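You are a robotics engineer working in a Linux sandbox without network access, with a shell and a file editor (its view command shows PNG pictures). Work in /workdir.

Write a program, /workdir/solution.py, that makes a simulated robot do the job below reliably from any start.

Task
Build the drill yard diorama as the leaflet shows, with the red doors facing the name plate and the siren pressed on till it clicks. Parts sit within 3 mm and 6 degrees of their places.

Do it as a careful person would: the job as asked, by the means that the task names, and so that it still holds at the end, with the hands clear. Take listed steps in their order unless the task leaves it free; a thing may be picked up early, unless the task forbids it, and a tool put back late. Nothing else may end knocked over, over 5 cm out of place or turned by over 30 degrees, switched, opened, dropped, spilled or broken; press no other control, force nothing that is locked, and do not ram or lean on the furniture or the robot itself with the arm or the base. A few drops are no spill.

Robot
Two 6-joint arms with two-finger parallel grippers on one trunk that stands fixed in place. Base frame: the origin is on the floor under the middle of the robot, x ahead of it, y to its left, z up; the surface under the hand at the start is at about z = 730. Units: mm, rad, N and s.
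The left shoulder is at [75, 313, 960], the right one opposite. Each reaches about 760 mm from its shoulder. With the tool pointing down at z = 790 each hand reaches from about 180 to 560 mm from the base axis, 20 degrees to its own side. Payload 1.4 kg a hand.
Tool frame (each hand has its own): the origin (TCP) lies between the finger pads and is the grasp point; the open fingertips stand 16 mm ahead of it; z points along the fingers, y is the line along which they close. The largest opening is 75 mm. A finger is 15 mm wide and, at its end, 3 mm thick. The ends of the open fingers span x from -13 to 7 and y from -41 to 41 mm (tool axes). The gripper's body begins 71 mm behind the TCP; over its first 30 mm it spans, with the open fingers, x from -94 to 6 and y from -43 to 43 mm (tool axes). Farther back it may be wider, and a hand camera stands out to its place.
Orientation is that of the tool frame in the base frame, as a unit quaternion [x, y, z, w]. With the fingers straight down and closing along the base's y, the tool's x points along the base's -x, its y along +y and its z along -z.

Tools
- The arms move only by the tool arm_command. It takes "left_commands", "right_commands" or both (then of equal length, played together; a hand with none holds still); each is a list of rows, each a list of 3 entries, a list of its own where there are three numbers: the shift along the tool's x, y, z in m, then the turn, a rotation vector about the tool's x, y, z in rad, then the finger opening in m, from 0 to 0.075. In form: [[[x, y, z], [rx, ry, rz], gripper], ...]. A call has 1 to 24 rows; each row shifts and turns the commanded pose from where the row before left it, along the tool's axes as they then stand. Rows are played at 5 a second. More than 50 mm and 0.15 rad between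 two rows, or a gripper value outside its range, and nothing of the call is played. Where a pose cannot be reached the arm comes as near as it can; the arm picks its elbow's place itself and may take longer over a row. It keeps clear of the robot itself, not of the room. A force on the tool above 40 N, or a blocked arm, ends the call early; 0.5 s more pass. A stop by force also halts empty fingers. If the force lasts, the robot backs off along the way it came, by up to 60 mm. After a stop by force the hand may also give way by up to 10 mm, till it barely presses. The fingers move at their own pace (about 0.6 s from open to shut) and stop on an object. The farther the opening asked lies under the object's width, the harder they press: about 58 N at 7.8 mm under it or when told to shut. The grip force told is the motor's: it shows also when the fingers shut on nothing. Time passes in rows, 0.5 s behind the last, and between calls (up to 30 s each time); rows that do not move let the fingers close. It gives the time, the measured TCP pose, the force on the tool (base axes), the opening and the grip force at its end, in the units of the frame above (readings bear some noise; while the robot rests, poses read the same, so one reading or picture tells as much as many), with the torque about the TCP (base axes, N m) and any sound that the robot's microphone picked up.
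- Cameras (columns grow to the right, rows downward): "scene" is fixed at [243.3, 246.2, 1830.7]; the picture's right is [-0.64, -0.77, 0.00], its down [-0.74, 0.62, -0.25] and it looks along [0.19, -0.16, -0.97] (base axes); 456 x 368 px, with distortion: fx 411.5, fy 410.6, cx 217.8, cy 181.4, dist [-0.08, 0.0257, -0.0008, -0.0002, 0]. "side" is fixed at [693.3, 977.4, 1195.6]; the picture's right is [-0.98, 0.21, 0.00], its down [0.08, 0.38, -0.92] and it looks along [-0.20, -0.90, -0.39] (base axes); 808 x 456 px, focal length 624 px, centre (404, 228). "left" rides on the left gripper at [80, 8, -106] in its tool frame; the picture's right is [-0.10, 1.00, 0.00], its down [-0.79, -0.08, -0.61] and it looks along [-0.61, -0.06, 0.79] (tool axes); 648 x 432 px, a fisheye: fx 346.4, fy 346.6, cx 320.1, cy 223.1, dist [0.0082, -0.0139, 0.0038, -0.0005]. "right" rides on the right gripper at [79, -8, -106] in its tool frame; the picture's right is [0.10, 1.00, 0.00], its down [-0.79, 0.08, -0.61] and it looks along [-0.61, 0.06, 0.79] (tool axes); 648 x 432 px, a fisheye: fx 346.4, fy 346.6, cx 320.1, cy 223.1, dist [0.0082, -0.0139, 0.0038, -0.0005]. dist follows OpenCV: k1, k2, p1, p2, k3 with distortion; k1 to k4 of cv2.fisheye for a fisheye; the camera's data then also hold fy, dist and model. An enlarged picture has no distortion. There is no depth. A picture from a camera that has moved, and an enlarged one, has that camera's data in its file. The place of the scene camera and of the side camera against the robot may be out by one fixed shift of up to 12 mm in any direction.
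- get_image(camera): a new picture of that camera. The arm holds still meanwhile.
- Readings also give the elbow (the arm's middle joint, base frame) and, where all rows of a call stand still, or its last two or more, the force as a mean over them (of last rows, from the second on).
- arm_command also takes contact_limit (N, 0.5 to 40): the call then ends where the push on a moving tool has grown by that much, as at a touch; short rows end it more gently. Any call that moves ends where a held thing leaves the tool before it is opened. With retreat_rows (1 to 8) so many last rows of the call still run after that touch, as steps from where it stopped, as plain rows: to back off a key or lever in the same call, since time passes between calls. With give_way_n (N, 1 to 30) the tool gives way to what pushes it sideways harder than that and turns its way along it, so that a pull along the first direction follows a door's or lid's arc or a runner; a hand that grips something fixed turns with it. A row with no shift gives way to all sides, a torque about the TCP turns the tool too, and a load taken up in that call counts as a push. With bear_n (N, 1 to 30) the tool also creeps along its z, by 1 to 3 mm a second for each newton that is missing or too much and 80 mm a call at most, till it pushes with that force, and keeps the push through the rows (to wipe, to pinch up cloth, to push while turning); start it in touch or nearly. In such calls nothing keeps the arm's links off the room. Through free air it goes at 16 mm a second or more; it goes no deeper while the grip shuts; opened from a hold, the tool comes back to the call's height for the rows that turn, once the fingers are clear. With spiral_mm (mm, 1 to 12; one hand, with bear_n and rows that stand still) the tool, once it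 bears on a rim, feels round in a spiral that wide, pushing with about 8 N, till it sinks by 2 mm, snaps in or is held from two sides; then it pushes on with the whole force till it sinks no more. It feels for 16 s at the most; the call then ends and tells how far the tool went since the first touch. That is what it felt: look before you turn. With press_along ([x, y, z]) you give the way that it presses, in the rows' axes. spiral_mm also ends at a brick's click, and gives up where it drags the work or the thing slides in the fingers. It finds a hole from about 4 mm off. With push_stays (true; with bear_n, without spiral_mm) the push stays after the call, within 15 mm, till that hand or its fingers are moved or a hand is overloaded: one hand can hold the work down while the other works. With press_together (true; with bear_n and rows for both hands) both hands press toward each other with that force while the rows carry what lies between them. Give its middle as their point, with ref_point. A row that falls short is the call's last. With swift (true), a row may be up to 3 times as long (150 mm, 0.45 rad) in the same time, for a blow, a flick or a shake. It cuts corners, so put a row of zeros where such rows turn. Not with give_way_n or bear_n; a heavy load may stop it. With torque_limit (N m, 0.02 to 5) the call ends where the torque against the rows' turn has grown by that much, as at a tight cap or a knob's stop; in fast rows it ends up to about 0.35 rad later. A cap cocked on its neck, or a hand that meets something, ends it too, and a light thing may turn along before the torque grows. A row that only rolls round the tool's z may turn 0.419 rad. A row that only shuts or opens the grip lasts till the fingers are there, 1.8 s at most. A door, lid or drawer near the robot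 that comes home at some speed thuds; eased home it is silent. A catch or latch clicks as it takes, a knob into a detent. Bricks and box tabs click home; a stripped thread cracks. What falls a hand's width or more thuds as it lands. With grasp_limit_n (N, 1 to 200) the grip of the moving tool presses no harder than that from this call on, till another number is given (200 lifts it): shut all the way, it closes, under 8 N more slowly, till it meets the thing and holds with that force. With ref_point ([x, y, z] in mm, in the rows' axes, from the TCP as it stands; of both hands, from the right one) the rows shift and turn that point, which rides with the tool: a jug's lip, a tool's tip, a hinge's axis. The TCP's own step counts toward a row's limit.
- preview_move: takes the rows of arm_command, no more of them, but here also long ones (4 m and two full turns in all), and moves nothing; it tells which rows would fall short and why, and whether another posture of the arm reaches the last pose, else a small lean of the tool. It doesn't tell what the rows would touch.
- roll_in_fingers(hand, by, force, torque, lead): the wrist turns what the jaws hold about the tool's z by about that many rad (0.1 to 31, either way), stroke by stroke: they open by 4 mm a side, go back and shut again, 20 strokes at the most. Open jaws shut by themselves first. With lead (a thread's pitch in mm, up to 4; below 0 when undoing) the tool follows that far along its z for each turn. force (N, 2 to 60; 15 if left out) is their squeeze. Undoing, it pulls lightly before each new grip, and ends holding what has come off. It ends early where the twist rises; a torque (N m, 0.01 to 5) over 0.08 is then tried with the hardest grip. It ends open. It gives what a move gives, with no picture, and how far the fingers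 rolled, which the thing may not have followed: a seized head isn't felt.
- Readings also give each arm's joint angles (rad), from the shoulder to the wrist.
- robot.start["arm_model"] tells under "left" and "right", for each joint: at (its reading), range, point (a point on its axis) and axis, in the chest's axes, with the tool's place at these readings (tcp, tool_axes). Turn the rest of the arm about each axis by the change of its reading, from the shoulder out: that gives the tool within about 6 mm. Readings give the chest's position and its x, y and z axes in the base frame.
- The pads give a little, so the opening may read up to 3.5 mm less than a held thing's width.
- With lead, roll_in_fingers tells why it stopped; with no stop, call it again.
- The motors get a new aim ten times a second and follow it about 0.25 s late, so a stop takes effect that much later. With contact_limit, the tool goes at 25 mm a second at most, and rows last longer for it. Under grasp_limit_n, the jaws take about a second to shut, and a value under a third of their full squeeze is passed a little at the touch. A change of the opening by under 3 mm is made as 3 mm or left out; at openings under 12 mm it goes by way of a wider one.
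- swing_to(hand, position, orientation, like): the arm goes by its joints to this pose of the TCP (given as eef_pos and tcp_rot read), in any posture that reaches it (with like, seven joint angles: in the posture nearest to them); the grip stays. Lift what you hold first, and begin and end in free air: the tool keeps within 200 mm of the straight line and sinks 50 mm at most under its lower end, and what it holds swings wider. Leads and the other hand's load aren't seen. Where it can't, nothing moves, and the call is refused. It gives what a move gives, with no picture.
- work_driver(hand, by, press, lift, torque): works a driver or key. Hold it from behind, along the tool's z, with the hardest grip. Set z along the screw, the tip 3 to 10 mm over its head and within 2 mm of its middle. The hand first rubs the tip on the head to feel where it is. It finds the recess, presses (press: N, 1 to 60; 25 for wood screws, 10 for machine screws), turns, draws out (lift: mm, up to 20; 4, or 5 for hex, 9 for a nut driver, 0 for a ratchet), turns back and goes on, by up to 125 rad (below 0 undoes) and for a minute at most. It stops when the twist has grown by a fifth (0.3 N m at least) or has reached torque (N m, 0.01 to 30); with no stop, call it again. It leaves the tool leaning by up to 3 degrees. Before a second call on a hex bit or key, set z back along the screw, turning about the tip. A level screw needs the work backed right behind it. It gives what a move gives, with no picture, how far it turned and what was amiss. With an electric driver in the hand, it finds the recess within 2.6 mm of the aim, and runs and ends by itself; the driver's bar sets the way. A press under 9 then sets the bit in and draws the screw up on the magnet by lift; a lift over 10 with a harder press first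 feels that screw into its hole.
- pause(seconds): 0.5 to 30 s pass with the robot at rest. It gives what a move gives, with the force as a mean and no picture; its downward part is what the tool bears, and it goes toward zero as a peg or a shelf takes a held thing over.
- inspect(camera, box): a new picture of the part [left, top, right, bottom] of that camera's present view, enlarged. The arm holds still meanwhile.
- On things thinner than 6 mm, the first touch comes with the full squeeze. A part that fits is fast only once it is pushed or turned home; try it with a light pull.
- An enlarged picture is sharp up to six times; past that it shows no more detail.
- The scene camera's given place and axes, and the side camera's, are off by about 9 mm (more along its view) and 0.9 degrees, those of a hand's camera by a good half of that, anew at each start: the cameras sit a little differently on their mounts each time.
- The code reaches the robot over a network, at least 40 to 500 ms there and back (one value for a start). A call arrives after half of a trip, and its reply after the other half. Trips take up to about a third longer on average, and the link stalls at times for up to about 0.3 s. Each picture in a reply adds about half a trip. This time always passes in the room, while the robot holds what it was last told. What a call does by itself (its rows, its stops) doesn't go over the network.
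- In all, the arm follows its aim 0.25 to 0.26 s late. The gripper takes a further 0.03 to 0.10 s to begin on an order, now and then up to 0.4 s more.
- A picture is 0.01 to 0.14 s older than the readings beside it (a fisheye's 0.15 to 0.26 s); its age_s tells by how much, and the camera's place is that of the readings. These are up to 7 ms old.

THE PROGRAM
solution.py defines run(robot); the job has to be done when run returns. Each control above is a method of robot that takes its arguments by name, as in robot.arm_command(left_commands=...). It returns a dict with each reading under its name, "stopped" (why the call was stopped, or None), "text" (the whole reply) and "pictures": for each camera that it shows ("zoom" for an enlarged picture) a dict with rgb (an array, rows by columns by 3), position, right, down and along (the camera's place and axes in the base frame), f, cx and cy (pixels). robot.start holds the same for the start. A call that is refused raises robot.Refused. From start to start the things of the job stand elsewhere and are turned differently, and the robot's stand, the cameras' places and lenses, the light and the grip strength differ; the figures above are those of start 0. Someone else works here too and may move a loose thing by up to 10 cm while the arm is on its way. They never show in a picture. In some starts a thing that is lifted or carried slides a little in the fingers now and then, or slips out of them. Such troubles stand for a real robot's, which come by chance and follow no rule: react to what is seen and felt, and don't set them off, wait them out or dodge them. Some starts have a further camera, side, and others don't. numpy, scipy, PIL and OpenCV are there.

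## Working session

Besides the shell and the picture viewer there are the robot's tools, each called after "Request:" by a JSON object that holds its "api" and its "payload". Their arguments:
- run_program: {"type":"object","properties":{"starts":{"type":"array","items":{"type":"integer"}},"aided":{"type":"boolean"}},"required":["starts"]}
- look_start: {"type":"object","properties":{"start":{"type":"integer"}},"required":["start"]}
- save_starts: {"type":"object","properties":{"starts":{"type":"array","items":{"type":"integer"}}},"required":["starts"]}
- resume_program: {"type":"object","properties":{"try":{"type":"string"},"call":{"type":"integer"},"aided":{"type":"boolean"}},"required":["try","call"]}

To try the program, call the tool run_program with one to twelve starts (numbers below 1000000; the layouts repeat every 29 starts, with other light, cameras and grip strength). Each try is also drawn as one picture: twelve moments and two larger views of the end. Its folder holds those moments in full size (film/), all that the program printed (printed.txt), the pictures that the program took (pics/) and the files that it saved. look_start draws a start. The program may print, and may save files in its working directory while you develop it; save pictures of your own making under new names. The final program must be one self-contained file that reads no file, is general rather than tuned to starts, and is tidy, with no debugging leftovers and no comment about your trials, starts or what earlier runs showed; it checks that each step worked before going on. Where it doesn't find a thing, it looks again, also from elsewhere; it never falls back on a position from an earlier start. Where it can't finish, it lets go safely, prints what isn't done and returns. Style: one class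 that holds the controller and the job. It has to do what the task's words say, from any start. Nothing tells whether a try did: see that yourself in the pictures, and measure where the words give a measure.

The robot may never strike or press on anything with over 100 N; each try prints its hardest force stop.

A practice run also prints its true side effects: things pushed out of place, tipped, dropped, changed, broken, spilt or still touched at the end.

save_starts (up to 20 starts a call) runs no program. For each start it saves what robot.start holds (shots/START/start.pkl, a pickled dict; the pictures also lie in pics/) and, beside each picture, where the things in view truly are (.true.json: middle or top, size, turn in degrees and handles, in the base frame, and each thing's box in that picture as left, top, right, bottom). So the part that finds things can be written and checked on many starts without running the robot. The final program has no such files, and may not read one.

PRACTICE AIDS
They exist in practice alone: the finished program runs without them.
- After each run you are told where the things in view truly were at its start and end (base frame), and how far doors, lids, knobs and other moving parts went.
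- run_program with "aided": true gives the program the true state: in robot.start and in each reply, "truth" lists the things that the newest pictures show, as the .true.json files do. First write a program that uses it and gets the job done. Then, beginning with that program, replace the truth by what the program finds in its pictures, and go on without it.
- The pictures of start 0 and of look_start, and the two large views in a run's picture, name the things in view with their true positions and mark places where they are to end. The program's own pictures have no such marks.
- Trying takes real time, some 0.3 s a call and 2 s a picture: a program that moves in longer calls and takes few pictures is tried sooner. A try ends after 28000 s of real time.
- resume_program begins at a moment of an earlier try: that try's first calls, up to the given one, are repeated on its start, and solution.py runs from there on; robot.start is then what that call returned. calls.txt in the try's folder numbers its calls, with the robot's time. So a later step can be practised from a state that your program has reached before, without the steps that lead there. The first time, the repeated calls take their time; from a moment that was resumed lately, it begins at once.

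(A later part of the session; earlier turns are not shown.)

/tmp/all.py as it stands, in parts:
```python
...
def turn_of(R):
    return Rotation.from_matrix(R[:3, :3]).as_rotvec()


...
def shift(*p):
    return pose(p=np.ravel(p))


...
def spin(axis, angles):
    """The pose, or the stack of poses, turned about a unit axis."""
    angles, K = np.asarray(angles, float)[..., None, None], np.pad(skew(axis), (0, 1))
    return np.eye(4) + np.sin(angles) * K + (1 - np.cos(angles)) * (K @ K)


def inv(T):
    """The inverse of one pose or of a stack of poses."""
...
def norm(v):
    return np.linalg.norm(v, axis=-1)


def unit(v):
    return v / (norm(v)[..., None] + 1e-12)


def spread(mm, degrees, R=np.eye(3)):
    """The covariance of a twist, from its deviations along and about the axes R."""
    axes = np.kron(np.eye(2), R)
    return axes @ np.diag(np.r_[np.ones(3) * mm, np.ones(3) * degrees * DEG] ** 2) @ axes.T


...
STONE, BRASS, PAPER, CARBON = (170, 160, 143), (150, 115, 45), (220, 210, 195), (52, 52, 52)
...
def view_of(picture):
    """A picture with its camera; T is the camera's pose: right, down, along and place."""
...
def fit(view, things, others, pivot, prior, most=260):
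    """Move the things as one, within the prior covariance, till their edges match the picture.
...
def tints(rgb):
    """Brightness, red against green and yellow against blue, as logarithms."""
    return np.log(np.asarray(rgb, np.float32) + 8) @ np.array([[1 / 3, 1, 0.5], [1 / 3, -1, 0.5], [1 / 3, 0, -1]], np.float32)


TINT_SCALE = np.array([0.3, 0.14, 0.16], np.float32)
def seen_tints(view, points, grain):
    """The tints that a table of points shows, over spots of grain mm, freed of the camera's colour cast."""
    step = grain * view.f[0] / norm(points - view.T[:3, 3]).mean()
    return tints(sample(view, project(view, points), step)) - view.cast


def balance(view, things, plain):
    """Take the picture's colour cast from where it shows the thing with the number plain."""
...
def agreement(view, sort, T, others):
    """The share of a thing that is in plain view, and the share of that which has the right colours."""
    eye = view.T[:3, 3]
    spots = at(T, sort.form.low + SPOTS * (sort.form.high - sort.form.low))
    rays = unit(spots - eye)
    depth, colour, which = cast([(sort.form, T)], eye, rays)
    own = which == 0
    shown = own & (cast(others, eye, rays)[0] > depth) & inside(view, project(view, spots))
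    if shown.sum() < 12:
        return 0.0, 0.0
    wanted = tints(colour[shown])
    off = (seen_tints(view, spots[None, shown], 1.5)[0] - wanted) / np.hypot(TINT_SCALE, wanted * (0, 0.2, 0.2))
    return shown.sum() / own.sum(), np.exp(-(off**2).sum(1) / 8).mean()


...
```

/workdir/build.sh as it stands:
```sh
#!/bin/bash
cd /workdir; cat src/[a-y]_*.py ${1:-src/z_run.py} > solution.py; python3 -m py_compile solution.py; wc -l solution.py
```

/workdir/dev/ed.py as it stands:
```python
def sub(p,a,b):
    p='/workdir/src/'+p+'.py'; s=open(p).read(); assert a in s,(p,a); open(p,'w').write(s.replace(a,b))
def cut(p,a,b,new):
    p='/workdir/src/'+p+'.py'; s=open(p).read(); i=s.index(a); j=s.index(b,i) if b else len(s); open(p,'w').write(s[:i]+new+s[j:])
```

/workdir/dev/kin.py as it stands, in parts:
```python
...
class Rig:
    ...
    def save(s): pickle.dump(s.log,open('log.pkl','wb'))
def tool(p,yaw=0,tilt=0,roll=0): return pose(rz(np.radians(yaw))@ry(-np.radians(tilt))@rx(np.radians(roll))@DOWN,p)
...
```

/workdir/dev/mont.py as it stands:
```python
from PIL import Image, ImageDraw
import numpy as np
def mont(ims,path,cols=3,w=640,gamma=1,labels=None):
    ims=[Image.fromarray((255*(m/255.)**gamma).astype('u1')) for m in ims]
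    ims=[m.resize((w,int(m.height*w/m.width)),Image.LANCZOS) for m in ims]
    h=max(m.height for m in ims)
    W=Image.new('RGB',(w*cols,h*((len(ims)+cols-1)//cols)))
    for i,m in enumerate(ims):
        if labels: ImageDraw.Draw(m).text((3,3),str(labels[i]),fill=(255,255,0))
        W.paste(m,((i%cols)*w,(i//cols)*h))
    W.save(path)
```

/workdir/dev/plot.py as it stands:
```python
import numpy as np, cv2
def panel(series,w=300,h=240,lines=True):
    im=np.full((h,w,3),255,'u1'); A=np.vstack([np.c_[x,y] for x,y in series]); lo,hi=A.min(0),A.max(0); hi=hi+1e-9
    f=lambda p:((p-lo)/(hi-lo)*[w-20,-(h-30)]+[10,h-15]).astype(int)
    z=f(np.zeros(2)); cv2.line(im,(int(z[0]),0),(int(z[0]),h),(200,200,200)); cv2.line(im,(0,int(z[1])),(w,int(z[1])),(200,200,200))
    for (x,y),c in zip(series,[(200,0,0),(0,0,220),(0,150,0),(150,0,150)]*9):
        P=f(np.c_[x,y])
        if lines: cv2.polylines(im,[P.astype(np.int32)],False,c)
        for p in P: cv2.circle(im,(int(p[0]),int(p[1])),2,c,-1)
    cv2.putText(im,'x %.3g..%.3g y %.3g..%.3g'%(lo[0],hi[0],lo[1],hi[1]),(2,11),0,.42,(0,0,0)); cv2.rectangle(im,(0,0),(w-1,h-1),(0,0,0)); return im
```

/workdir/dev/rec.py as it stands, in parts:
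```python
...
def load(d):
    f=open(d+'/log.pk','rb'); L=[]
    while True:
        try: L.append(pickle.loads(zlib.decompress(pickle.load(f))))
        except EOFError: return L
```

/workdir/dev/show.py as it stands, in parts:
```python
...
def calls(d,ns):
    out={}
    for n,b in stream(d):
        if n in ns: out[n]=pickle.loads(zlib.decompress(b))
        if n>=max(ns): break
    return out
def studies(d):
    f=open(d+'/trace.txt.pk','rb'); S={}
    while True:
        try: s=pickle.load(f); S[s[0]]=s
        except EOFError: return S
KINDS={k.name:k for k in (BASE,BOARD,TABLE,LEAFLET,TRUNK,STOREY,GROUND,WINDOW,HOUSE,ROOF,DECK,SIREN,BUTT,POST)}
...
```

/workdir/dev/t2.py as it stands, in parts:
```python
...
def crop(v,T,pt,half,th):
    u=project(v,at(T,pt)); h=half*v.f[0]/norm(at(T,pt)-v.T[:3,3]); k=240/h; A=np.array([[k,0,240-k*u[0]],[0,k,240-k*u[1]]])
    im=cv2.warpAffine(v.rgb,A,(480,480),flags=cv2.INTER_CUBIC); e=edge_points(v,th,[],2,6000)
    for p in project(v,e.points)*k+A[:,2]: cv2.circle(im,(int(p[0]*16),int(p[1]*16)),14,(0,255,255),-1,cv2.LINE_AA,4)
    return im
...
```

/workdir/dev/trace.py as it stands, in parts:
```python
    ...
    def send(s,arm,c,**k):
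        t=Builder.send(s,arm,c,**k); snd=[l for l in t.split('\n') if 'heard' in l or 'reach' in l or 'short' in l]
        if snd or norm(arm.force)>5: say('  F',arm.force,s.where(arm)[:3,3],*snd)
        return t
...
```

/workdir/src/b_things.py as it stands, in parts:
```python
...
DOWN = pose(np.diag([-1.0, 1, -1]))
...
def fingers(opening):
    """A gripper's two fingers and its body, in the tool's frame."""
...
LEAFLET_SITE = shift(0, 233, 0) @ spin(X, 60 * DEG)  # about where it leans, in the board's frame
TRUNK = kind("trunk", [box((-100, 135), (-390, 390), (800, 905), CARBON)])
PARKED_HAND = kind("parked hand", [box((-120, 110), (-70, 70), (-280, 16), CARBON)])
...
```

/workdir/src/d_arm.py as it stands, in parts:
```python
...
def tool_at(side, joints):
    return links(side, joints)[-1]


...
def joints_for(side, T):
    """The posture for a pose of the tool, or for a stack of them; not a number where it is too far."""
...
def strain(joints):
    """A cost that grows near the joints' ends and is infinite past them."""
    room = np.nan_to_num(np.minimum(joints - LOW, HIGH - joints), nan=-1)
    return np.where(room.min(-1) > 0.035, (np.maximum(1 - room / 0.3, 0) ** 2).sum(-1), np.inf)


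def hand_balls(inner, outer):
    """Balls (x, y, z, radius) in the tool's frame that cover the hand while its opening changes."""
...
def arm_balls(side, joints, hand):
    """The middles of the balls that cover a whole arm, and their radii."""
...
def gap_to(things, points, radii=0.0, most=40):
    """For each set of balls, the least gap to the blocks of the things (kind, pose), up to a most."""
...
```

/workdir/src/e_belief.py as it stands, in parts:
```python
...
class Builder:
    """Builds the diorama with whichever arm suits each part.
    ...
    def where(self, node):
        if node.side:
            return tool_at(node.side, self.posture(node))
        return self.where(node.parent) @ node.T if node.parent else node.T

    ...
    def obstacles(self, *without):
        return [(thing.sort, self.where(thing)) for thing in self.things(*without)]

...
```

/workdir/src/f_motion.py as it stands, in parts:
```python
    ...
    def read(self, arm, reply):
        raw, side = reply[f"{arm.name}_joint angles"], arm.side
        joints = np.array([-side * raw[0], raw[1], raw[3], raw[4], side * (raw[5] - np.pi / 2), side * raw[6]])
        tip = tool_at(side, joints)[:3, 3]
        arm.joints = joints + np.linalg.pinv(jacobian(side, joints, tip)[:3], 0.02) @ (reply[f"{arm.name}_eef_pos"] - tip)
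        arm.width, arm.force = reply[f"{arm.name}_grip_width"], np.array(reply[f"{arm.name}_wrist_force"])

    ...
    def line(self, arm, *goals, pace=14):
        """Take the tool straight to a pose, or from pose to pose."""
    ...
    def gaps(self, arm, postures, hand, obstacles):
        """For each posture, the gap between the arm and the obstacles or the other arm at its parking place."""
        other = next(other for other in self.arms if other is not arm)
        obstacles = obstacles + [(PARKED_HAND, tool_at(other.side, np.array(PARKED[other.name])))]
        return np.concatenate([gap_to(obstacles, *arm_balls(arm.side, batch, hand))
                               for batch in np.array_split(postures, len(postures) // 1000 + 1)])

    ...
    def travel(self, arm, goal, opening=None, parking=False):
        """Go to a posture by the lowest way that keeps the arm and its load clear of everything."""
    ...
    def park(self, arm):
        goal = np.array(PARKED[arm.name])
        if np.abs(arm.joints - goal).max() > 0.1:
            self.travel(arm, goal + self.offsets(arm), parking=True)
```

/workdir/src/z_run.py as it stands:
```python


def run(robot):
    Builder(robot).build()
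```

Request:
{"api": "run_program", "payload": {"starts": [4,7,9,14], "aided": true}}

```text
start 4: the program ran to its end; ended at 188 s after 110 calls; force stops 0; side effects: none; picture: runs/014_start4/film.png
truly, at the start (base frame, mm): tower ground storey middle [343.0, 222.0, 768.0], turned -92.0 degrees; tower window storey middle [639.0, 161.0, 765.0], turned -114.0 degrees; tower window storey middle [609.0, 420.0, 768.0], turned 111.0 degrees; tower roof deck middle [380.0, 459.0, 754.0], turned 61.0 degrees; model pump house middle [482.0, -301.0, 763.0], turned 6.0 degrees; pump house roof middle [413.0, -99.0, 752.0], turned 58.0 degrees; model water butt middle [348.0, -208.0, 758.0], turned 165.0 degrees; model lantern post middle [492.0, -217.0, 787.0], turned -90.0 degrees; model lantern post middle [552.0, -217.0, 787.0], turned -90.0 degrees; model siren middle [285.0, -104.0, 740.0], turned -89.0 degrees; diorama base middle [462.0, 103.0, 750.0], turned -90.0 degrees; diorama project board middle [462.0, 103.0, 739.0], turned -90.0 degrees
truly, at the end (base frame, mm): tower ground storey middle [343.0, 222.0, 768.0], turned -92.0 degrees; tower window storey middle [639.0, 161.0, 765.0], turned -114.0 degrees; tower window storey middle [609.0, 420.0, 768.0], turned 111.0 degrees; tower roof deck middle [380.0, 459.0, 754.0], turned 61.0 degrees; model pump house middle [482.0, -301.0, 763.0], turned 6.0 degrees; pump house roof middle [435.0, -180.0, 752.0], turned 57.0 degrees; model water butt middle [348.0, -208.0, 758.0], turned 165.0 degrees; model lantern post middle [492.0, -217.0, 787.0], turned -90.0 degrees; model lantern post middle [552.0, -217.0, 787.0], turned -90.0 degrees; model siren middle [511.0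, -95.0, 748.0], turned 58.0 degrees
Setback: the siren is not to be seen in the fingers
Setback: the siren is not to be seen in the fingers
Setback: the siren is not to be seen in the fingers
Setback: the siren is not to be seen in the fingers
Setback: the siren is not to be seen in the fingers
Setback: the siren is not to be seen in the fingers
Setback: the siren is not to be seen in the fingers
Setback: the siren is not to be seen in the fingers
Setback: the siren is not to be seen in the fingers
Setback: the siren is not to be seen in the fingers
Setback: the siren is not where it was
Not in place: siren, lantern post, lantern post.
done 1 real 722 cpu 33 sim 188

start 7: the program ran to its end; ended at 274 s after 212 calls; force stops 0; side effects: siren is still touched; picture: runs/014_start7/film.png
truly, at the start (base frame, mm): tower ground storey middle [387.0, 217.0, 768.0], turned 147.0 degrees; tower window storey middle [501.0, 391.0, 768.0], turned 156.0 degrees; tower window storey middle [601.0, 401.0, 768.0], turned 40.0 degrees; tower roof deck middle [409.0, 331.0, 754.0], turned 75.0 degrees; model pump house middle [659.0, -2.0, 767.0], turned -168.0 degrees; pump house roof middle [370.0, -27.0, 752.0], turned 173.0 degrees; model water butt middle [456.0, -316.0, 758.0], turned -107.0 degrees; model lantern post middle [542.0, -267.0, 787.0], turned -90.0 degrees; model lantern post middle [602.0, -267.0, 787.0], turned -90.0 degrees; model siren middle [403.0, -142.0, 748.0], turned -13.0 degrees; diorama base middle [512.0, 53.0, 750.0], turned -90.0 degrees; diorama project board middle [512.0, 53.0, 739.0], turned -90.0 degrees
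truly, at the end (base frame, mm): tower ground storey middle [387.0, 217.0, 768.0], turned 147.0 degrees; tower window storey middle [501.0, 391.0, 768.0], turned 156.0 degrees; tower window storey middle [601.0, 401.0, 768.0], turned 40.0 degrees; tower roof deck middle [383.0, 318.0, 797.0], turned -112.0 degrees; model pump house middle [659.0, -2.0, 767.0], turned -168.0 degrees; pump house roof middle [370.0, -27.0, 752.0], turned 173.0 degrees; model water butt middle [456.0, -316.0, 758.0], turned -107.0 degrees; model lantern post middle [542.0, -267.0, 787.0], turned -90.0 degrees; model lantern post middle [602.0, -267.0, 787.0], turned -90.0 degrees; model siren middle [382.0, 316.0, 815.0], turned -3.0 degrees; diorama base middle [512.0, 53.0, 750.0], turned -90.0 degrees; diorama project board middle [512.0, 53.0, 739.0], turned -90.0 degrees
Setback: the siren does not go into its place
 + 24]}, **options)
  File "/workdir/dev/rec.py", line 13, in call
    if s.time>s.sim or time.time()>s.real: raise Cap('cap')
                                           ^^^^^^^^^^^^^^^^
rec.Cap: cap

done 1 real 1505 cpu 22 sim 274

start 9: the program ran to its end; ended at 334 s after 139 calls; force stops 0; side effects: none; picture: runs/014_start9/film.png
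truly, at the start (base frame, mm): tower ground storey middle [362.0, 303.0, 768.0], turned -90.0 degrees; tower window storey middle [541.0, 224.0, 768.0], turned 27.0 degrees; tower window storey middle [565.0, 109.0, 768.0], turned -10.0 degrees; tower roof deck middle [335.0, 474.0, 754.0], turned 55.0 degrees; model pump house middle [585.0, -198.0, 765.0], turned 7.0 degrees; pump house roof middle [248.0, -57.0, 752.0], turned 157.0 degrees; model water butt middle [346.0, -236.0, 758.0], turned -166.0 degrees; model lantern post middle [442.0, -217.0, 787.0], turned -90.0 degrees; model lantern post middle [502.0, -217.0, 787.0], turned -90.0 degrees; model siren middle [242.0, 23.0, 739.0], turned 49.0 degrees; diorama base middle [412.0, 103.0, 750.0], turned -90.0 degrees; diorama project board middle [412.0, 103.0, 739.0], turned -90.0 degrees
truly, at the end (base frame, mm): tower ground storey middle [362.0, 303.0, 768.0], turned -90.0 degrees; tower window storey middle [541.0, 224.0, 768.0], turned 27.0 degrees; tower window storey middle [565.0, 109.0, 768.0], turned -10.0 degrees; tower roof deck middle [335.0, 474.0, 754.0], turned 55.0 degrees; model pump house middle [585.0, -198.0, 765.0], turned 7.0 degrees; pump house roof middle [248.0, -57.0, 752.0], turned 157.0 degrees; model water butt middle [346.0, -236.0, 758.0], turned -166.0 degrees; model lantern post middle [442.0, -217.0, 787.0], turned -90.0 degrees; model lantern post middle [502.0, -217.0, 787.0], turned -90.0 degrees; model siren middle [242.0, 23.0, 739.0], turned 49.0 degrees; diorama base middle [412.0, 103.0, 750.0], turned -90.0 degrees; diorama project board middle [412.0, 103.0, 739.0], turned -90.0 degrees
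Setback: the fingers have not met the siren
Setback: the fingers have not met the siren
Setback: the fingers have not met the siren
Setback: the fingers have not met the siren
Setback: the fingers have not met the siren
Setback: the fingers have not met the siren
Setback: the fingers have not met the siren
Setback: the fingers have not met the siren
Setback: the fingers have not met the siren
^^^^^^^^^^^^^^^^^^^
  File "/workdir/dev/rec.py", line 13, in call
    if s.time>s.sim or time.time()>s.real: raise Cap('cap')
                                           ^^^^^^^^^^^^^^^^
rec.Cap: cap

done 1 real 912 cpu 21 sim 333

start 14: the program ran to its end; ended at 294 s after 256 calls; force stops 0; side effects: siren is still touched; picture: runs/014_start14/film.png
truly, at the start (base frame, mm): tower ground storey middle [318.0, 142.0, 768.0], turned 179.0 degrees; tower window storey middle [462.0, 320.0, 768.0], turned -90.0 degrees; tower window storey middle [613.0, 228.0, 768.0], turned -57.0 degrees; tower roof deck middle [348.0, 374.0, 754.0], turned -117.0 degrees; model pump house middle [608.0, 61.0, 767.0], turned 99.0 degrees; pump house roof middle [508.0, -139.0, 752.0], turned 174.0 degrees; model water butt middle [363.0, -193.0, 758.0], turned 114.0 degrees; model lantern post middle [492.0, -217.0, 787.0], turned -90.0 degrees; model lantern post middle [552.0, -217.0, 787.0], turned -90.0 degrees; model siren middle [323.0, 39.0, 748.0], turned -96.0 degrees; diorama base middle [462.0, 103.0, 750.0], turned -90.0 degrees; diorama project board middle [462.0, 103.0, 739.0], turned -90.0 degrees
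truly, at the end (base frame, mm): tower ground storey middle [318.0, 142.0, 768.0], turned 179.0 degrees; tower window storey middle [462.0, 320.0, 768.0], turned -90.0 degrees; tower window storey middle [613.0, 228.0, 768.0], turned -57.0 degrees; tower roof deck middle [343.0, 373.0, 762.0], turned 154.0 degrees; model pump house middle [608.0, 61.0, 767.0], turned 99.0 degrees; pump house roof middle [508.0, -139.0, 752.0], turned 174.0 degrees; model water butt middle [363.0, -193.0, 758.0], turned 114.0 degrees; model lantern post middle [492.0, -217.0, 787.0], turned -90.0 degrees; model lantern post middle [552.0, -217.0, 787.0], turned -90.0 degrees; model siren middle [343.0, 373.0, 779.0], turned 1.0 degrees; diorama base middle [462.0, 103.0, 750.0], turned -90.0 degrees; diorama project board middle [462.0, 103.0, 739.0], turned -90.0 degrees
Setback: the siren is not to be seen in the fingers
Setback: the siren is not to be seen in the fingers
Setback: the siren is not to be seen in the fingers
Setback: the place for the siren is not to be seen
Setback: the siren is not to be seen in the fingers
Setback: the siren is not to be seen in the fingers
Setback: the place for the siren is not to be seen
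Setback: the siren does not go into its place
 + 24]}, **options)
  File "/workdir/dev/rec.py", line 13, in call
    if s.time>s.sim or time.time()>s.real: raise Cap('cap')
                                           ^^^^^^^^^^^^^^^^
rec.Cap: cap

done 1 real 1503 cpu 33 sim 294
```

```bash
cd /workdir; sed -n '/ pick /,$p' runs/014_start7/trace.txt | cut -c1-170 | head -90
```

```text
 25    47  pick siren siren
 25    47   plan_pick siren siren
 25    47     -> left at [ 403.6 -141.6  730.4] pinch [0. 0. 9.] tilt 15 
 28    59   see left base 0.45/32 1.4mm 0.1d; board 0.62/237 3.6mm 0.3d; siren 0.78/84 0.8mm 2.2d
 28    59   reconsider left siren
 31    63   see left board 0.62/236 1.7mm 0.2d; siren 0.74/104 0.7mm 0.5d
 31    63     miss [-2.1 -2.   1. ] [-0.7 -0.1 -0.5] 2.5 step [  0   0   0   0 -16  -6]
 32    65     miss [-2.7 -0.9 -0.5] [ 0.2 -0.2 -0.4] 2.4 step [-4  0  0  4  0  0]
 33    67     miss [-2.1 -0.8 -0.5] [ 0.2 -0.1 -0.4] 1.9 step [-5  0  0  0  6 -8]
 35    70   grip 0 -> 19.4
 37    72   see left base 0.44/25 0.9mm 0.1d; board 0.61/236 2.0mm 0.2d
 38    72   see left siren 0.59/166 2.8mm 0.7d
 38    72  put left siren
 38    72   plan_put left siren
 38    72     -> roof deck [409.  332.5 753.1] tilt 14
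 41    81   see left base 0.53/206 5.5mm 0.5d; roof d 0.58/232 0.4mm 0.3d
 42    81   see left roof d 0.74/233 0.1mm 0.3d; siren 0.49/163 0.1mm 0.5d; NO ground 0.72/68 0.2mm 0.0d
 42    81   aim left 
 44    84    see left base 0.53/205 1.4mm 0.2d; roof d 0.58/242 0.4mm 0.2d; NO ground 0.71/81 0.1mm 0.0d
 45    84    see left roof d 0.69/237 0.1mm 0.2d; siren 0.46/164 0.1mm 0.2d; NO ground 0.73/57 0.2mm 0.0d
 45    84      miss [-1.9  3.7 -0.8] [ 0.1 -0.2 -0. ] 8.4 step [ 0  7  0  0 19 19]
 47    87    see left base 0.52/206 1.3mm 0.2d; roof d 0.57/242 0.2mm 0.0d; NO ground 0.71/70 0.2mm 0.0d
 48    87    see left roof d 0.70/241 0.1mm 0.1d; siren 0.46/163 0.1mm 0.2d; NO ground 0.73/46 0.2mm 0.0d
 48    87      miss [-0.3 -0.1  0.3] [-1.3 -0.4  0. ] 1.4 step [0 0 0 0 0 8]
 48    87   lower left 
 50    90    see left base 0.51/213 1.7mm 0.2d; roof d 0.58/244 1.3mm 0.2d; NO ground 0.66/43 0.3mm 0.0d
 51    90    see left roof d 0.66/242 0.5mm 0.1d; siren 0.45/163 0.1mm 0.2d; NO ground 0.79/14 0.3mm 0.0d
 51    90      misfit [-1.1  0.1  0.4] 2.4d
 51    90    press left
 52    92     grip 0 -> 19.4
 55    96       F [0.5 1.1 9.7] [407.7 328.4 777.1]
 56    97       F [-0.7  1.4 10.1] [407.4 328.3 776.7]
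 57    99       F [-0.2  1.2 14.3] [407.3 328.  776.2]
 58   100       F [-0.2  0.7 16.6] [407.1 328.1 775.7]
 59   101       F [ 0.4  0.2 19.8] [406.9 328.  775.3]
 60   102       F [-1.3 -0.1 23.2] [406.6 328.4 774.4] heard: snap
 61   104       F [-1.4  0.8 26.4] [406.  328.6 773.6]
 62   105       F [-1.2  0.9 28.6] [402.9 329.1 770. ]
 63   106       F [-2.4  1.1 31.3] [401.5 328.7 769. ]
 64   107       F [-1.9  1.5 34.2] [401.  328.8 768.1]
 66   109    see left base 0.52/212 2.5mm 0.3d; roof d 0.60/241 0.9mm 0.1d; NO ground 0.66/46 0.3mm 0.0d
 67   109    see left roof d 0.66/240 0.3mm 0.1d; siren 0.45/159 0.7mm 2.5d
 67   109      misfit [-0.7 -0.3 -1.8] 0.7d
 67   109    press left
 68   112     grip 0 -> 19.0
 70   114       F [-0.9  1.2  5.1] [408.1 329.4 776.4]
 71   115       F [-0.3  2.   8. ] [407.9 329.2 776.1]
 72   116       F [-0.8  2.  10.9] [407.6 329.1 775.5]
 73   118       F [-0.5  0.8 16.5] [407.4 329.3 775.1]
 74   119       F [ 1.6  0.7 18.3] [407.1 329.  774.8]
 75   120       F [-0.3  0.1 20.5] [406.8 328.7 774.3]
 76   121       F [ 0.4  0.6 23.9] [406.1 329.3 774.1]
 77   122       F [-0.4  1.  25.6] [405.6 328.7 773.3]
 78   124       F [-0.5  0.9 28.4] [402.5 328.9 770.3]
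 79   125       F [-0.7  1.1 31.4] [401.7 328.7 768.8]
 80   126       F [-0.8  1.1 34.4] [401.4 328.8 768.4]
 81   128       F [-1.2 -1.5  5.9] [407.5 331.9 776.9]
 82   128    see left base 0.52/212 1.9mm 0.3d; roof d 0.60/242 0.7mm 0.1d; NO ground 0.61/45 0.2mm 0.0d
 83   128    see left roof d 0.67/240 0.2mm 0.0d; siren 0.46/157 0.2mm 0.4d
 83   128      misfit [-0.4 -0.3 -1.6] 0.8d
 83   128   aim left 
 85   131    see left base 0.53/205 0.5mm 0.1d; roof d 0.33/243 1.5mm 0.1d; NO ground 0.71/78 0.4mm 0.0d
 86   131    see left NO roof d 0.16/242 0.6mm 0.1d; siren 0.44/156 0.2mm 0.2d; NO ground 0.73/54 0.5mm 0.1d
 86   131      miss [-1.9  1.   0.1] [ 0.4 -0.1 -0. ] 4.7 step [0 0 0 7 4 0]
 88   134    see left base 0.53/204 1.4mm 0.2d; roof d 0.33/245 0.9mm 0.1d; NO ground 0.68/75 0.5mm 0.0d
 89   134    see left NO roof d 0.16/242 0.1mm 0.1d; siren 0.46/158 0.1mm 0.1d; NO ground 0.71/50 0.7mm 0.1d
 89   134      miss [-0.8  0.5 -0.1] [ 0.4 -0.4 -0. ] 2.0 step [ 0  0  0  0  0 16]
 91   136    see left base 0.54/204 0.2mm 0.0d; roof d 0.33/242 1.0mm 0.1d; NO ground 0.69/75 0.5mm 0.0d
 92   136    see left NO roof d 0.18/243 0.1mm 0.0d; siren 0.46/158 0.1mm 0.1d; NO ground 0.71/51 0.8mm 0.1d
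 92   136      miss [-0.4  0.4  0.2] [ 0.4 -0.1 -0. ] 1.5 step [ 0  0  0  0  0 11]
 92   136   lower left 
 94   140    see left base 0.52/214 1.1mm 0.1d; roof d 0.25/242 0.6mm 0.1d; NO ground 0.58/47 0.4mm 0.0d
 95   140    see left roof d 0.26/240 0.5mm 0.1d; siren 0.44/158 0.1mm 0.2d; NO ground 0.32/21 0.0mm 0.0d
 95   140      misfit [-2.7  0.5  0.2] 1.9d
 95   140   aim left 
 97   142    see left base 0.52/206 0.6mm 0.1d; roof d 0.35/242 0.4mm 0.0d; NO ground 0.69/65 0.4mm 0.0d
 98   142    see left roof d 0.39/239 0.4mm 0.1d; siren 0.46/159 0.1mm 0.0d; NO ground 0.75/41 0.5mm 0.0d
 98   142      miss [ 2.  -1.7  1.9] [-0.3 -0.3  0. ] 3.9 step [  0  -8   0   0  -8 -13]
100   145    see left base 0.52/207 0.7mm 0.1d; roof d 0.36/241 0.8mm 0.0d; NO ground 0.70/71 0.5mm 0.0d
101   145    see left NO roof d 0.06/241 0.1mm 0.0d; siren 0.46/158 0.0mm 0.1d; NO ground 0.72/45 0.5mm 0.1d
101   145      miss [ 1.5 -0.3  2.1] [ 0.4 -0.4 -0. ] 1.3 step [ 0 -7  0  0  0 -5]
101   145   lower left 
103   149    see left base 0.52/213 1.9mm 0.2d; roof d 0.59/244 2.1mm 0.3d; NO ground 0.59/53 0.6mm 0.1d
104   149    see left NO board 0.01/32 0.0mm 0.0d; roof d 0.63/242 1.1mm 0.2d; siren 0.46/158 0.1mm 0.1d; NO ground 0.07/19 0.0mm 0.0d
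104   149      misfit [-0.7  0.  -0.1] 1.4d
104   149    press left
105   151     grip 0 -> 19.0
108   155       F [-0.7  0.3  5.5] [408.4 325.7 777.3]
109   156       F [-0.6  0.8  8.1] [407.9 325.6 776.7]
110   157       F [-2.1 -0.4 11.7] [407.4 325.1 775.5]
```

```bash
cd /workdir; for s in 9 4 14; do echo == $s; sed -n '/ pick /,$p' runs/014_start$s/trace.txt | cut -c1-150 | head -24; done; grep -h heard runs/014*/trace.txt
```

```text
== 9
 25    50  pick siren siren
 25    50   plan_pick siren siren
 25    50     -> left at [248.   22.8 723.9] pinch [0. 0. 9.] tilt 1 
 29    66     F [-0.6  1.5  0.4] [269.8  38.4 792. ] left hand out of reach, approached as far as the arm can: row 22 (row 22: the arm would meet the 
 30    66   see left base 0.44/61 1.4mm 0.2d; siren 0.72/74 0.7mm 1.3d
 30    66   reconsider left siren
 32    69     F [ 0.4 -0.7  0.1] [270.3  47.7 787.2] left hand out of reach, approached as far as the arm can: row 4 (row 4: the arm would meet the ro
 33    69   see left base 0.45/66 1.4mm 0.2d; siren 0.73/49 0.3mm 0.7d
 33    69     miss [-24.9 -25.7 -40.1] [-0.7 -0.4 -9.4] 38.0 step [-104  136    0 -107    0  -52]
 34    72     F [0.5 0.4 0.9] [268.2  49.9 790.7] left hand out of reach, approached as far as the arm can: row 7 (row 7: the arm would meet the robot
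 34    72     miss [-21.2 -28.2 -43.9] [-1.7 -0.9 -9. ] 39.1 step [-100  119   50 -193    0  -55]
 35    75     F [ 0.7 -0.5  1.7] [271.4  55.4 799.3] left hand out of reach, approached as far as the arm can: row 8 (row 8: the arm would meet the ro
 35    75     miss [-24.6 -33.4 -52.5] [-0.3 -0.4 -9.6] 46.2 step [-119  183    0 -156    0  -42]
 37    80   grip 0 -> 0.0
 37    80   !! RuntimeError('the fingers have not met the siren')
 37    80  withdraw left
 38    82   grip 35 -> 35.1
 39    84  withdraw right
 39    84  pick siren siren
 39    84   plan_pick siren siren
 39    84     -> left at [247.3  21.9 724.8] pinch [0. 0. 9.] tilt 1 
 41    86   see left base 0.53/38 1.4mm 0.2d; siren 0.72/63 0.8mm 1.5d
 41    86   reconsider left siren
 43    91     F [-1.2 -0.6  1.2] [263.8  59.5 804. ] left hand out of reach, approached as far as the arm can: row 8 (row 8: the arm would meet the ro
== 4
 25    46  pick siren siren
 25    46   plan_pick siren siren
 25    46     -> left at [ 281.1 -110.8  729. ] pinch [0. 0. 9.] tilt 7 
 29    59   see left base 0.51/220 2.7mm 0.5d; board 0.57/249 3.7mm 0.3d; siren 0.46/71 1.1mm 3.8d; NO roof 0.02/153 0.2mm 0.0d
 29    59   reconsider left siren
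 30    59   plan_pick siren siren
 30    59     -> left at [ 287.  -109.2  737. ] pinch [0. 0. 7.] tilt 5 
 32    68   see left base 0.51/223 1.9mm 0.1d; siren 0.65/94 1.9mm 5.7d; NO roof 0.02/229 0.1mm 0.0d; NO ground 0.67/16 0.4mm 0.0d
 32    68   reconsider left siren
 35    72   see left base 0.48/215 1.5mm 0.3d; siren 0.65/109 0.7mm 3.0d; NO roof 0.02/57 0.1mm 0.0d
 35    72     miss [-1.7 -2.5 -0.5] [-0.8 -2.   0.1] 2.8 step [-12   0   0  -5  16  12]
 36    74     miss [-1.1 -1.  -0.1] [-1.1 -1.2 -0.2] 1.5 step [ 0  0  0  0 -7  4]
 37    76   grip 0 -> 18.0
 39    77   see left base 0.49/218 2.5mm 0.2d; board 0.59/249 2.2mm 0.2d; NO roof 0.01/56 0.0mm 0.0d
 40    77   see left NO siren 0.61/181 2.5mm 2.3d
 40    77   !! RuntimeError('the siren is not to be seen in the fingers')
 40    77  withdraw left
 41    80  withdraw right
 41    80  put left siren
 41    80   plan_put left siren
 41    80     -> board [331.8  15.9 742.7] tilt 2
 43    91   see left base 0.41/197 1.7mm 0.3d; board 0.76/185 0.4mm 0.4d; NO roof 0.01/232 0.0mm 0.0d; NO ground 0.71/59 0.2mm 0.0d
 44    91   see left board 0.77/35 0.1mm 0.0d; siren 0.59/178 3.0mm 2.3d
 44    91   aim left 
== 14
 24    44  pick siren siren
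 24    44   plan_pick siren siren
 24    44     -> left at [325.6  47.9 733.5] pinch [0. 0. 9.] tilt 1 
 28    56   see left base 0.47/217 2.3mm 0.6d; siren 0.71/97 0.9mm 1.1d; NO pump h 0.75/19 0.2mm 0.0d; NO ground 0.43/82 0.5mm 0.1d
 28    56   reconsider left siren
 31    59   see left base 0.47/226 1.7mm 0.2d; siren 0.72/117 0.3mm 0.7d; NO ground 0.43/93 0.3mm 0.1d
 31    59     miss [ 1.9 -0.3 -0. ] [-1.  -0.1  0.2] 1.6 step [ 0  0  0 -6  6  0]
 32    61     miss [-1.5  1.2  0.5] [-0.5  0.7  0.3] 1.7 step [0 0 0 7 0 7]
 33    62     miss [-0.5 -0.2  0.2] [-0.9  0.5  0. ] 0.7 step [ 0  0  0  0 -3  0]
 34    64   grip 0 -> 19.4
 36    66   see left base 0.48/220 1.1mm 0.2d; NO pump h 0.76/18 0.2mm 0.0d; NO ground 0.80/110 0.3mm 0.1d
 37    66   see left siren 0.47/167 2.3mm 0.5d
 37    66  put left siren
 37    66   plan_put left siren
 37    66     -> roof deck [340.8 383.1 759.9] tilt 0
 39    70   see left base 0.54/19 1.0mm 0.1d; board 0.64/169 5.2mm 0.6d; roof d 0.55/226 0.9mm 0.2d
 40    70   see left roof d 0.57/226 0.2mm 0.2d; NO siren 0.41/164 3.3mm 0.1d; NO window 0.74/13 0.2mm 0.0d
 40    70   !! RuntimeError('the siren is not to be seen in the fingers')
 40    70  withdraw left
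 41    74  withdraw right
 41    74  put left siren
 41    74   plan_put left siren
 41    74     -> roof deck [339.2 383.5 759.4] tilt 0
 43    75   see left base 0.34/21 0.8mm 0.1d; board 0.65/166 2.0mm 0.3d; roof d 0.55/231 0.4mm 0.1d
 69   106       F [ 0.3 -0.7 14.8] [334.8 384.8 778.7] heard: snap
 60   102       F [-1.3 -0.1 23.2] [406.6 328.4 774.4] heard: snap
```

```bash
cd /workdir; grep -h "out of reach" runs/014_start9/trace.txt | head -2 | cut -c40-400; cd dev; python3 - <<'E'
exec(open('lib.py').read())
exec(open('show.py').read().split("if __name__")[0].split('import zlib')[1].join(['import zlib','']))
d='/workdir/runs/014_start9'; C=calls(d,list(range(26,36)))
for n in (28,29,32,34,35):
    r=C[n][2]; print(n,r.get('left_eef_pos'),r.get('left_joint angles'),r.get('left_elbow'))
print(C[29][2]['text'][:900])
E
python3 show.py 014_start4 40 44 cols=4 w=380; cp /tmp/s.png /tmp/a.png;  python3 show.py 014_start14 37 40 cols=4 w=380; python3 -c "
from PIL import Image; a=Image.open('/tmp/a.png'); b=Image.open('/tmp/s.png'); a.paste(b.crop((0,0,760,b.size[1])),(760,0)); a.save('/tmp/s.png')"
```

```text
  38.4 792. ] left hand out of reach, approached as far as the arm can: row 22 (row 22: the arm would meet the robot's body; short by 5.0 mm and 0.017 rad)
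  47.7 787.2] left hand out of reach, approached as far as the arm can: row 4 (row 4: the arm would meet the robot's body; short by 7.0 mm and 0.035 rad)
28 [262.9, 50.4, 790.7] [1.007, 0.401, 0.0, 2.152, 0.606, 1.552, -1.918] [125.9, 195.8, 1202.9]
29 [265.6, 45.5, 792.6] [1.007, 0.405, 0.0, 2.142, 0.602, 1.55, -1.93] [126.0, 195.0, 1203.2]
32 [265.2, 54.2, 788.3] [0.988, 0.405, 0.0, 2.159, 0.602, 1.541, -1.943] [128.0, 197.1, 1202.9]
34 [262.3, 56.1, 791.7] [0.991, 0.401, 0.0, 2.147, 0.641, 1.538, -1.948] [127.0, 197.0, 1203.1]
35 [265.5, 61.7, 799.8] [0.97, 0.354, 0.0, 2.175, 0.635, 1.536, -1.957] [123.0, 208.0, 1208.1]
time: 65.5
left_eef_pos: [265.6, 45.5, 792.6]
left_tcp_rot: [0.995, 0.103, -0.01, 0.002]
left_wrist_force: [-0.6, 1.5, 0.4]
left_mean force: [-0.6, 1.02, 0.01]
left_ft_torque: [0.0, -0.01, -0.01]
left_grip_width: 39.9
left_grip_force: 0.1
left_joint angles: [1.007, 0.405, 0.0, 2.142, 0.602, 1.55, -1.93]
left_elbow: [126.0, 195.0, 1203.2]
right_eef_pos: [210.8, -283.9, 960.6]
right_tcp_rot: [0.435, 0.901, 0.0, 0.001]
right_wrist_force: [1.4, 0.8, 0.3]
right_mean force: [0.53, 0.11, 0.68]
right_ft_torque: [-0.03, -0.01, 0.01]
right_grip_width: 75.0
right_grip_force: 0.1
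right_joint angles: [-0.103, -0.363, 0.0, 2.196, 1.306, 1.571, 0.796]
right_elbow: [-13.1, -291.9, 1207.2]
left joints allow a turn about the tool's z of: [0.0, -4.189]
chest position: [0.0, 0.1, 960.0]
chest axes: [[1.0, 0.0, 0.0], [0.0, 1.0, 0.0], [0.0, 0.0, 1.0]]
```

View /tmp/s.png

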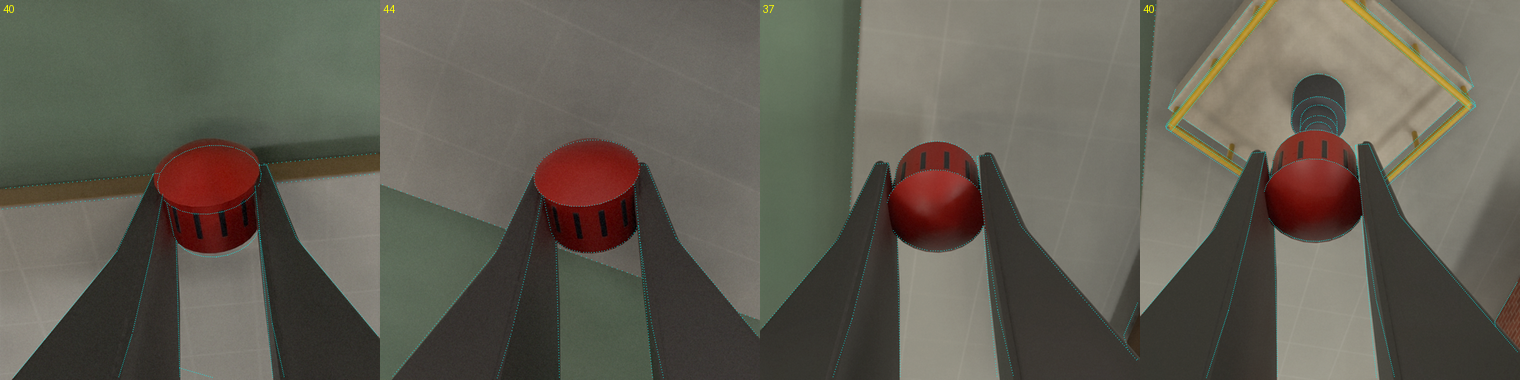

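```bash
cd /workdir; cat > dev/tail_body.py <<'E'


def run(robot):
    import pickle
    b=Builder(robot); arm=b.arms[0]; b.park(b.arms[1]); rng=np.random.default_rng(0); out=[]
    home=shift(340,40,880)@DOWN
    b.travel(arm,joints_for(1,home),40); T0=tool_at(1,arm.command)
    while len(out)<700:
        T=shift(rng.uniform(190,330),rng.uniform(-200,420),rng.choice([rng.uniform(740,800),rng.uniform(800,1000)]))@spin(Z,rng.uniform(-3.2,3.2))@spin(Y,rng.uniform(-.7,.7))@spin(X,rng.uniform(-.2,.2))@DOWN
        q=joints_for(1,T)
        if not np.isfinite(strain(q)) or b.gaps(arm,q[None],hand_balls(40,40),b.obstacles())[0]<-25: continue
        qs=np.linspace(arm.command,q,4); P=tool_at(1,qs)
        rows=[[(M[:3,3]/1000).tolist(),turn_of(M).tolist(),0.04] for M in inv(P[:-1])@P[1:]]
        try: out.append((q,robot.preview_move(left_commands=rows)['text']))
        except robot.Refused as e: out.append((q,'REFUSED '+str(e)))
    pickle.dump(out,open('body.pk','wb'))
    T=shift(290,30,800)@spin(Z,np.pi+.2)@DOWN
    b.travel(arm,joints_for(1,T)); c=arm.command; print(b.where(arm)[:3,3].round())
    t=b.send(arm,[joints_for(1,shift(-60,0,0)@tool_at(1,c))]*2); print(b.where(arm)[:3,3].round(),'reach' in t)
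    t=b.send(arm,[c]*2); print(b.where(arm)[:3,3].round(),'reach' in t)
E
./build.sh dev/tail_body.py
```

```text
1750 solution.py
```

Request:
{"api": "run_program", "payload": {"starts": [9]}}

```text
start 9: the program ran to its end; ended at 292 s after 706 calls; force stops 0; side effects: none; picture: runs/015_start9/film.png
truly, at the start (base frame, mm): tower ground storey middle [362.0, 303.0, 768.0], turned -90.0 degrees; tower window storey middle [541.0, 224.0, 768.0], turned 27.0 degrees; tower window storey middle [565.0, 109.0, 768.0], turned -10.0 degrees; tower roof deck middle [335.0, 474.0, 754.0], turned 55.0 degrees; model pump house middle [585.0, -198.0, 765.0], turned 7.0 degrees; pump house roof middle [248.0, -57.0, 752.0], turned 157.0 degrees; model water butt middle [346.0, -236.0, 758.0], turned -166.0 degrees; model lantern post middle [442.0, -217.0, 787.0], turned -90.0 degrees; model lantern post middle [502.0, -217.0, 787.0], turned -90.0 degrees; model siren middle [242.0, 23.0, 739.0], turned 49.0 degrees; diorama base middle [412.0, 103.0, 750.0], turned -90.0 degrees; diorama project board middle [412.0, 103.0, 739.0], turned -90.0 degrees
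truly, at the end (base frame, mm): tower ground storey middle [362.0, 303.0, 768.0], turned -90.0 degrees; tower window storey middle [541.0, 224.0, 768.0], turned 27.0 degrees; tower window storey middle [565.0, 109.0, 768.0], turned -10.0 degrees; tower roof deck middle [335.0, 474.0, 754.0], turned 55.0 degrees; model pump house middle [585.0, -198.0, 765.0], turned 7.0 degrees; pump house roof middle [248.0, -57.0, 752.0], turned 157.0 degrees; model water butt middle [346.0, -236.0, 758.0], turned -166.0 degrees; model lantern post middle [442.0, -217.0, 787.0], turned -90.0 degrees; model lantern post middle [502.0, -217.0, 787.0], turned -90.0 degrees; model siren middle [242.0, 23.0, 739.0], turned 49.0 degrees; diorama base middle [412.0, 103.0, 750.0], turned -90.0 degrees; diorama project board middle [412.0, 103.0, 739.0], turned -90.0 degrees; diorama leaflet middle [744.0, 168.0, 863.0], turned -88.0 degrees
[291.  31. 800.]
[264.  30. 800.] True
[323.  26. 811.] False
```

```bash
cd /workdir/dev; cat > t10.py <<'E'
exec(open('lib.py').read())
import re,collections
D=pickle.load(open('/workdir/runs/015_start9/body.pk','rb'))
print(collections.Counter(re.sub(r'[-\d.]+','#',t)[:150] for q,t in D).most_common(6))
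Q=np.array([q for q,t in D]); bad=np.array(["robot's body" in t for q,t in D]); ok=np.array(['short' not in t and 'REFUSED' not in t for q,t in D])
print(bad.sum(),ok.sum())
P,R=arm_balls(1,Q,hand_balls(40,40))
g=gap_to([(TRUNK,np.eye(4))],P,R,200)
import plot
T=tool_at(1,Q)
im=np.full((700,1400,3),255,'u1')
for k in range(len(Q)):
    if not(bad[k] or ok[k]): continue
    c=(0,0,255) if bad[k] else (0,160,0)
    m=(P[k,:,2]<930); j=np.argmin(np.where(m,P[k,:,0]-R,1e9))
    cv2.circle(im,(int((T[k,1,3]+220)*1.05),int(350-g[k]*3)),3,c,-1)
    cv2.circle(im,(700+int((T[k,2,3]-730)*2.4),int(350-g[k]*3)),3,c,-1)
for v in range(-20,111,10): cv2.line(im,(0,350-3*v),(1400,350-3*v),(200,200,200)); cv2.putText(im,str(v),(0,350-3*v),0,.4,(0,0,0))
cv2.imwrite('/tmp/s.png',im[:450])
E
python3 t10.py
```

```text
[('every row is in reach', 623), ("left hand would fall short: row # (row #: the arm would meet the robot's body; short by # mm and # rad; no clear posture reaches the last pose from he", 75), ("left hand would fall short: row #, # (row #: the arm would meet the robot's body; short by # mm and # rad; no clear posture reaches the last pose from", 2)]
77 623
```

View /tmp/s.png

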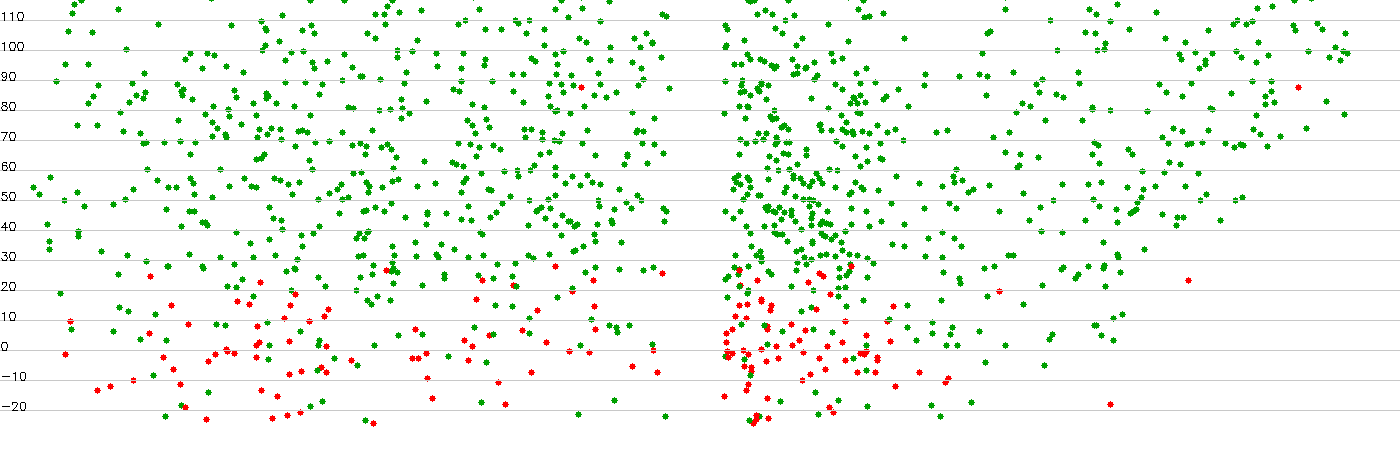

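```bash
cd /workdir; python3 - <<'E'
import sys; sys.path.insert(0,'dev')
from ed import *
sub('b_things','(800, 905), CARBON)])','(800, 905), CARBON)], [((-100, -430, 760), (177, 430, 945))])')
cut('c_vision','    wanted = tints(colour[shown])','    return shown.sum() / own.sum()','''    wanted, seen = tints(colour[shown]), seen_tints(view, spots[None, shown], 1.5)[0]
    wanted[:, 0] += np.clip(np.median(seen[:, 0] - wanted[:, 0]), -0.25, 0)  # it may lie in shade
    wanted[:, 1:] *= np.clip((seen * wanted)[:, 1:].sum() / ((wanted[:, 1:] ** 2).sum() + 1e-6), 1, 1.5)
    off = (seen - wanted) / np.hypot(TINT_SCALE, wanted * (0, 0.2, 0.2))
''')
E
cd dev; cat > t11.py <<'E'
exec(open('lib.py').read())
exec('import zlib'+open('show.py').read().split("if __name__")[0].split('import zlib')[1])
import collections
R=collections.defaultdict(list); rng=np.random.default_rng(0)
for d in sorted(glob.glob('/workdir/runs/01[124]_*')):
    S=studies(d); ns=[n for n in S if S[n][5]]; ns=list(rng.choice(ns,min(len(ns),14),replace=False)); C=calls(d,ns)
    for n in ns:
        if not C[n][2].get('pictures'): continue
        v=view_of(list(C[n][2]['pictures'].values())[-1]); _,v.T,f,c,th,tool=S[n][:6]
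        F=[(KINDS[a].form,b) for a,b in th]+[(fingers(round(tool[1])),tool[0])]
        balance(v,F,[a for a,b in th].index('board'))
        for i,(a,T) in enumerate(th):
            k=KINDS[a]
            if not k.width or norm(T[:3,3]-v.T[:3,3])>10*k.width+100: continue
            O=F[:i]+F[i+1:]; sh,co=agreement(v,k,T,O)
            if sh<.1: continue
            r=fit(v,[(k.form,T)],O,T[:3,3],spread(1,1))
            U=shift(*unit(rng.normal(size=2))*80,0)@T; s2,c2=agreement(v,k,U,O); r2=fit(v,[(k.form,U)],O,U[:3,3],spread(3,4))
            if r.edges>40 and r.match>.3: R[a].append((co,c2 if s2>.5 else np.nan,r.match,r2.match if s2>.5 and r2.edges>40 else np.nan))
for a,x in R.items():
    x=np.array(x); print('%-14s'%a,len(x),'true col',np.percentile(x[:,0],[0,5,25,50]),'false col',np.nanpercentile(x[:,1],[50,75,95,100]),'false match',np.nanpercentile(x[:,3],[50,75,95,100]))
E
python3 t11.py 2>&1 | tail -12
```

```text
Traceback (most recent call last):
  File "/workdir/dev/t11.py", line 8, in <module>
    if not C[n][2].get('pictures'): continue
           ~^^^
KeyError: np.int64(935)
```

```bash
cd /workdir/dev; sed -i "s/if not C\[n\]\[2\].get/if n not in C or not C[n][2].get/" t11.py; python3 t11.py 2>&1 | tail -12
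```

```text
water butt     24 true col [0.71 0.72 0.75 0.78] false col [0.1  0.17 0.25 0.33] false match [0.03 0.05 0.07 0.08]
roof           35 true col [0.77 0.89 0.91 0.93] false col [0.65 0.68 0.72 0.76] false match [0.04 0.11 0.13 0.19]
window storey  107 true col [0.76 0.82 0.85 0.87] false col [0.43 0.52 0.67 0.74] false match [0.05 0.08 0.18 0.21]
ground storey  45 true col [0.86 0.87 0.91 0.92] false col [0.36 0.39 0.51 0.52] false match [0.05 0.07 0.09 0.1 ]
roof deck      54 true col [0.75 0.79 0.84 0.86] false col [0.67 0.74 0.8  0.83] false match [0.03 0.05 0.09 0.12]
siren          48 true col [0.52 0.55 0.63 0.68] false col [0.02 0.02 0.02 0.03] false match [0. 0. 0. 0.]
pump house     60 true col [0.73 0.78 0.82 0.87] false col [0.41 0.48 0.6  0.62] false match [0.09 0.13 0.19 0.26]
lantern post   82 true col [0.64 0.71 0.77 0.79] false col [0.2  0.28 0.39 0.53] false match [0.02 0.05 0.07 0.09]
storey         6 true col [0.88 0.88 0.9  0.91] false col [0.33 0.45 0.51 0.53] false match [0.07 0.09 0.1  0.1 ]
```

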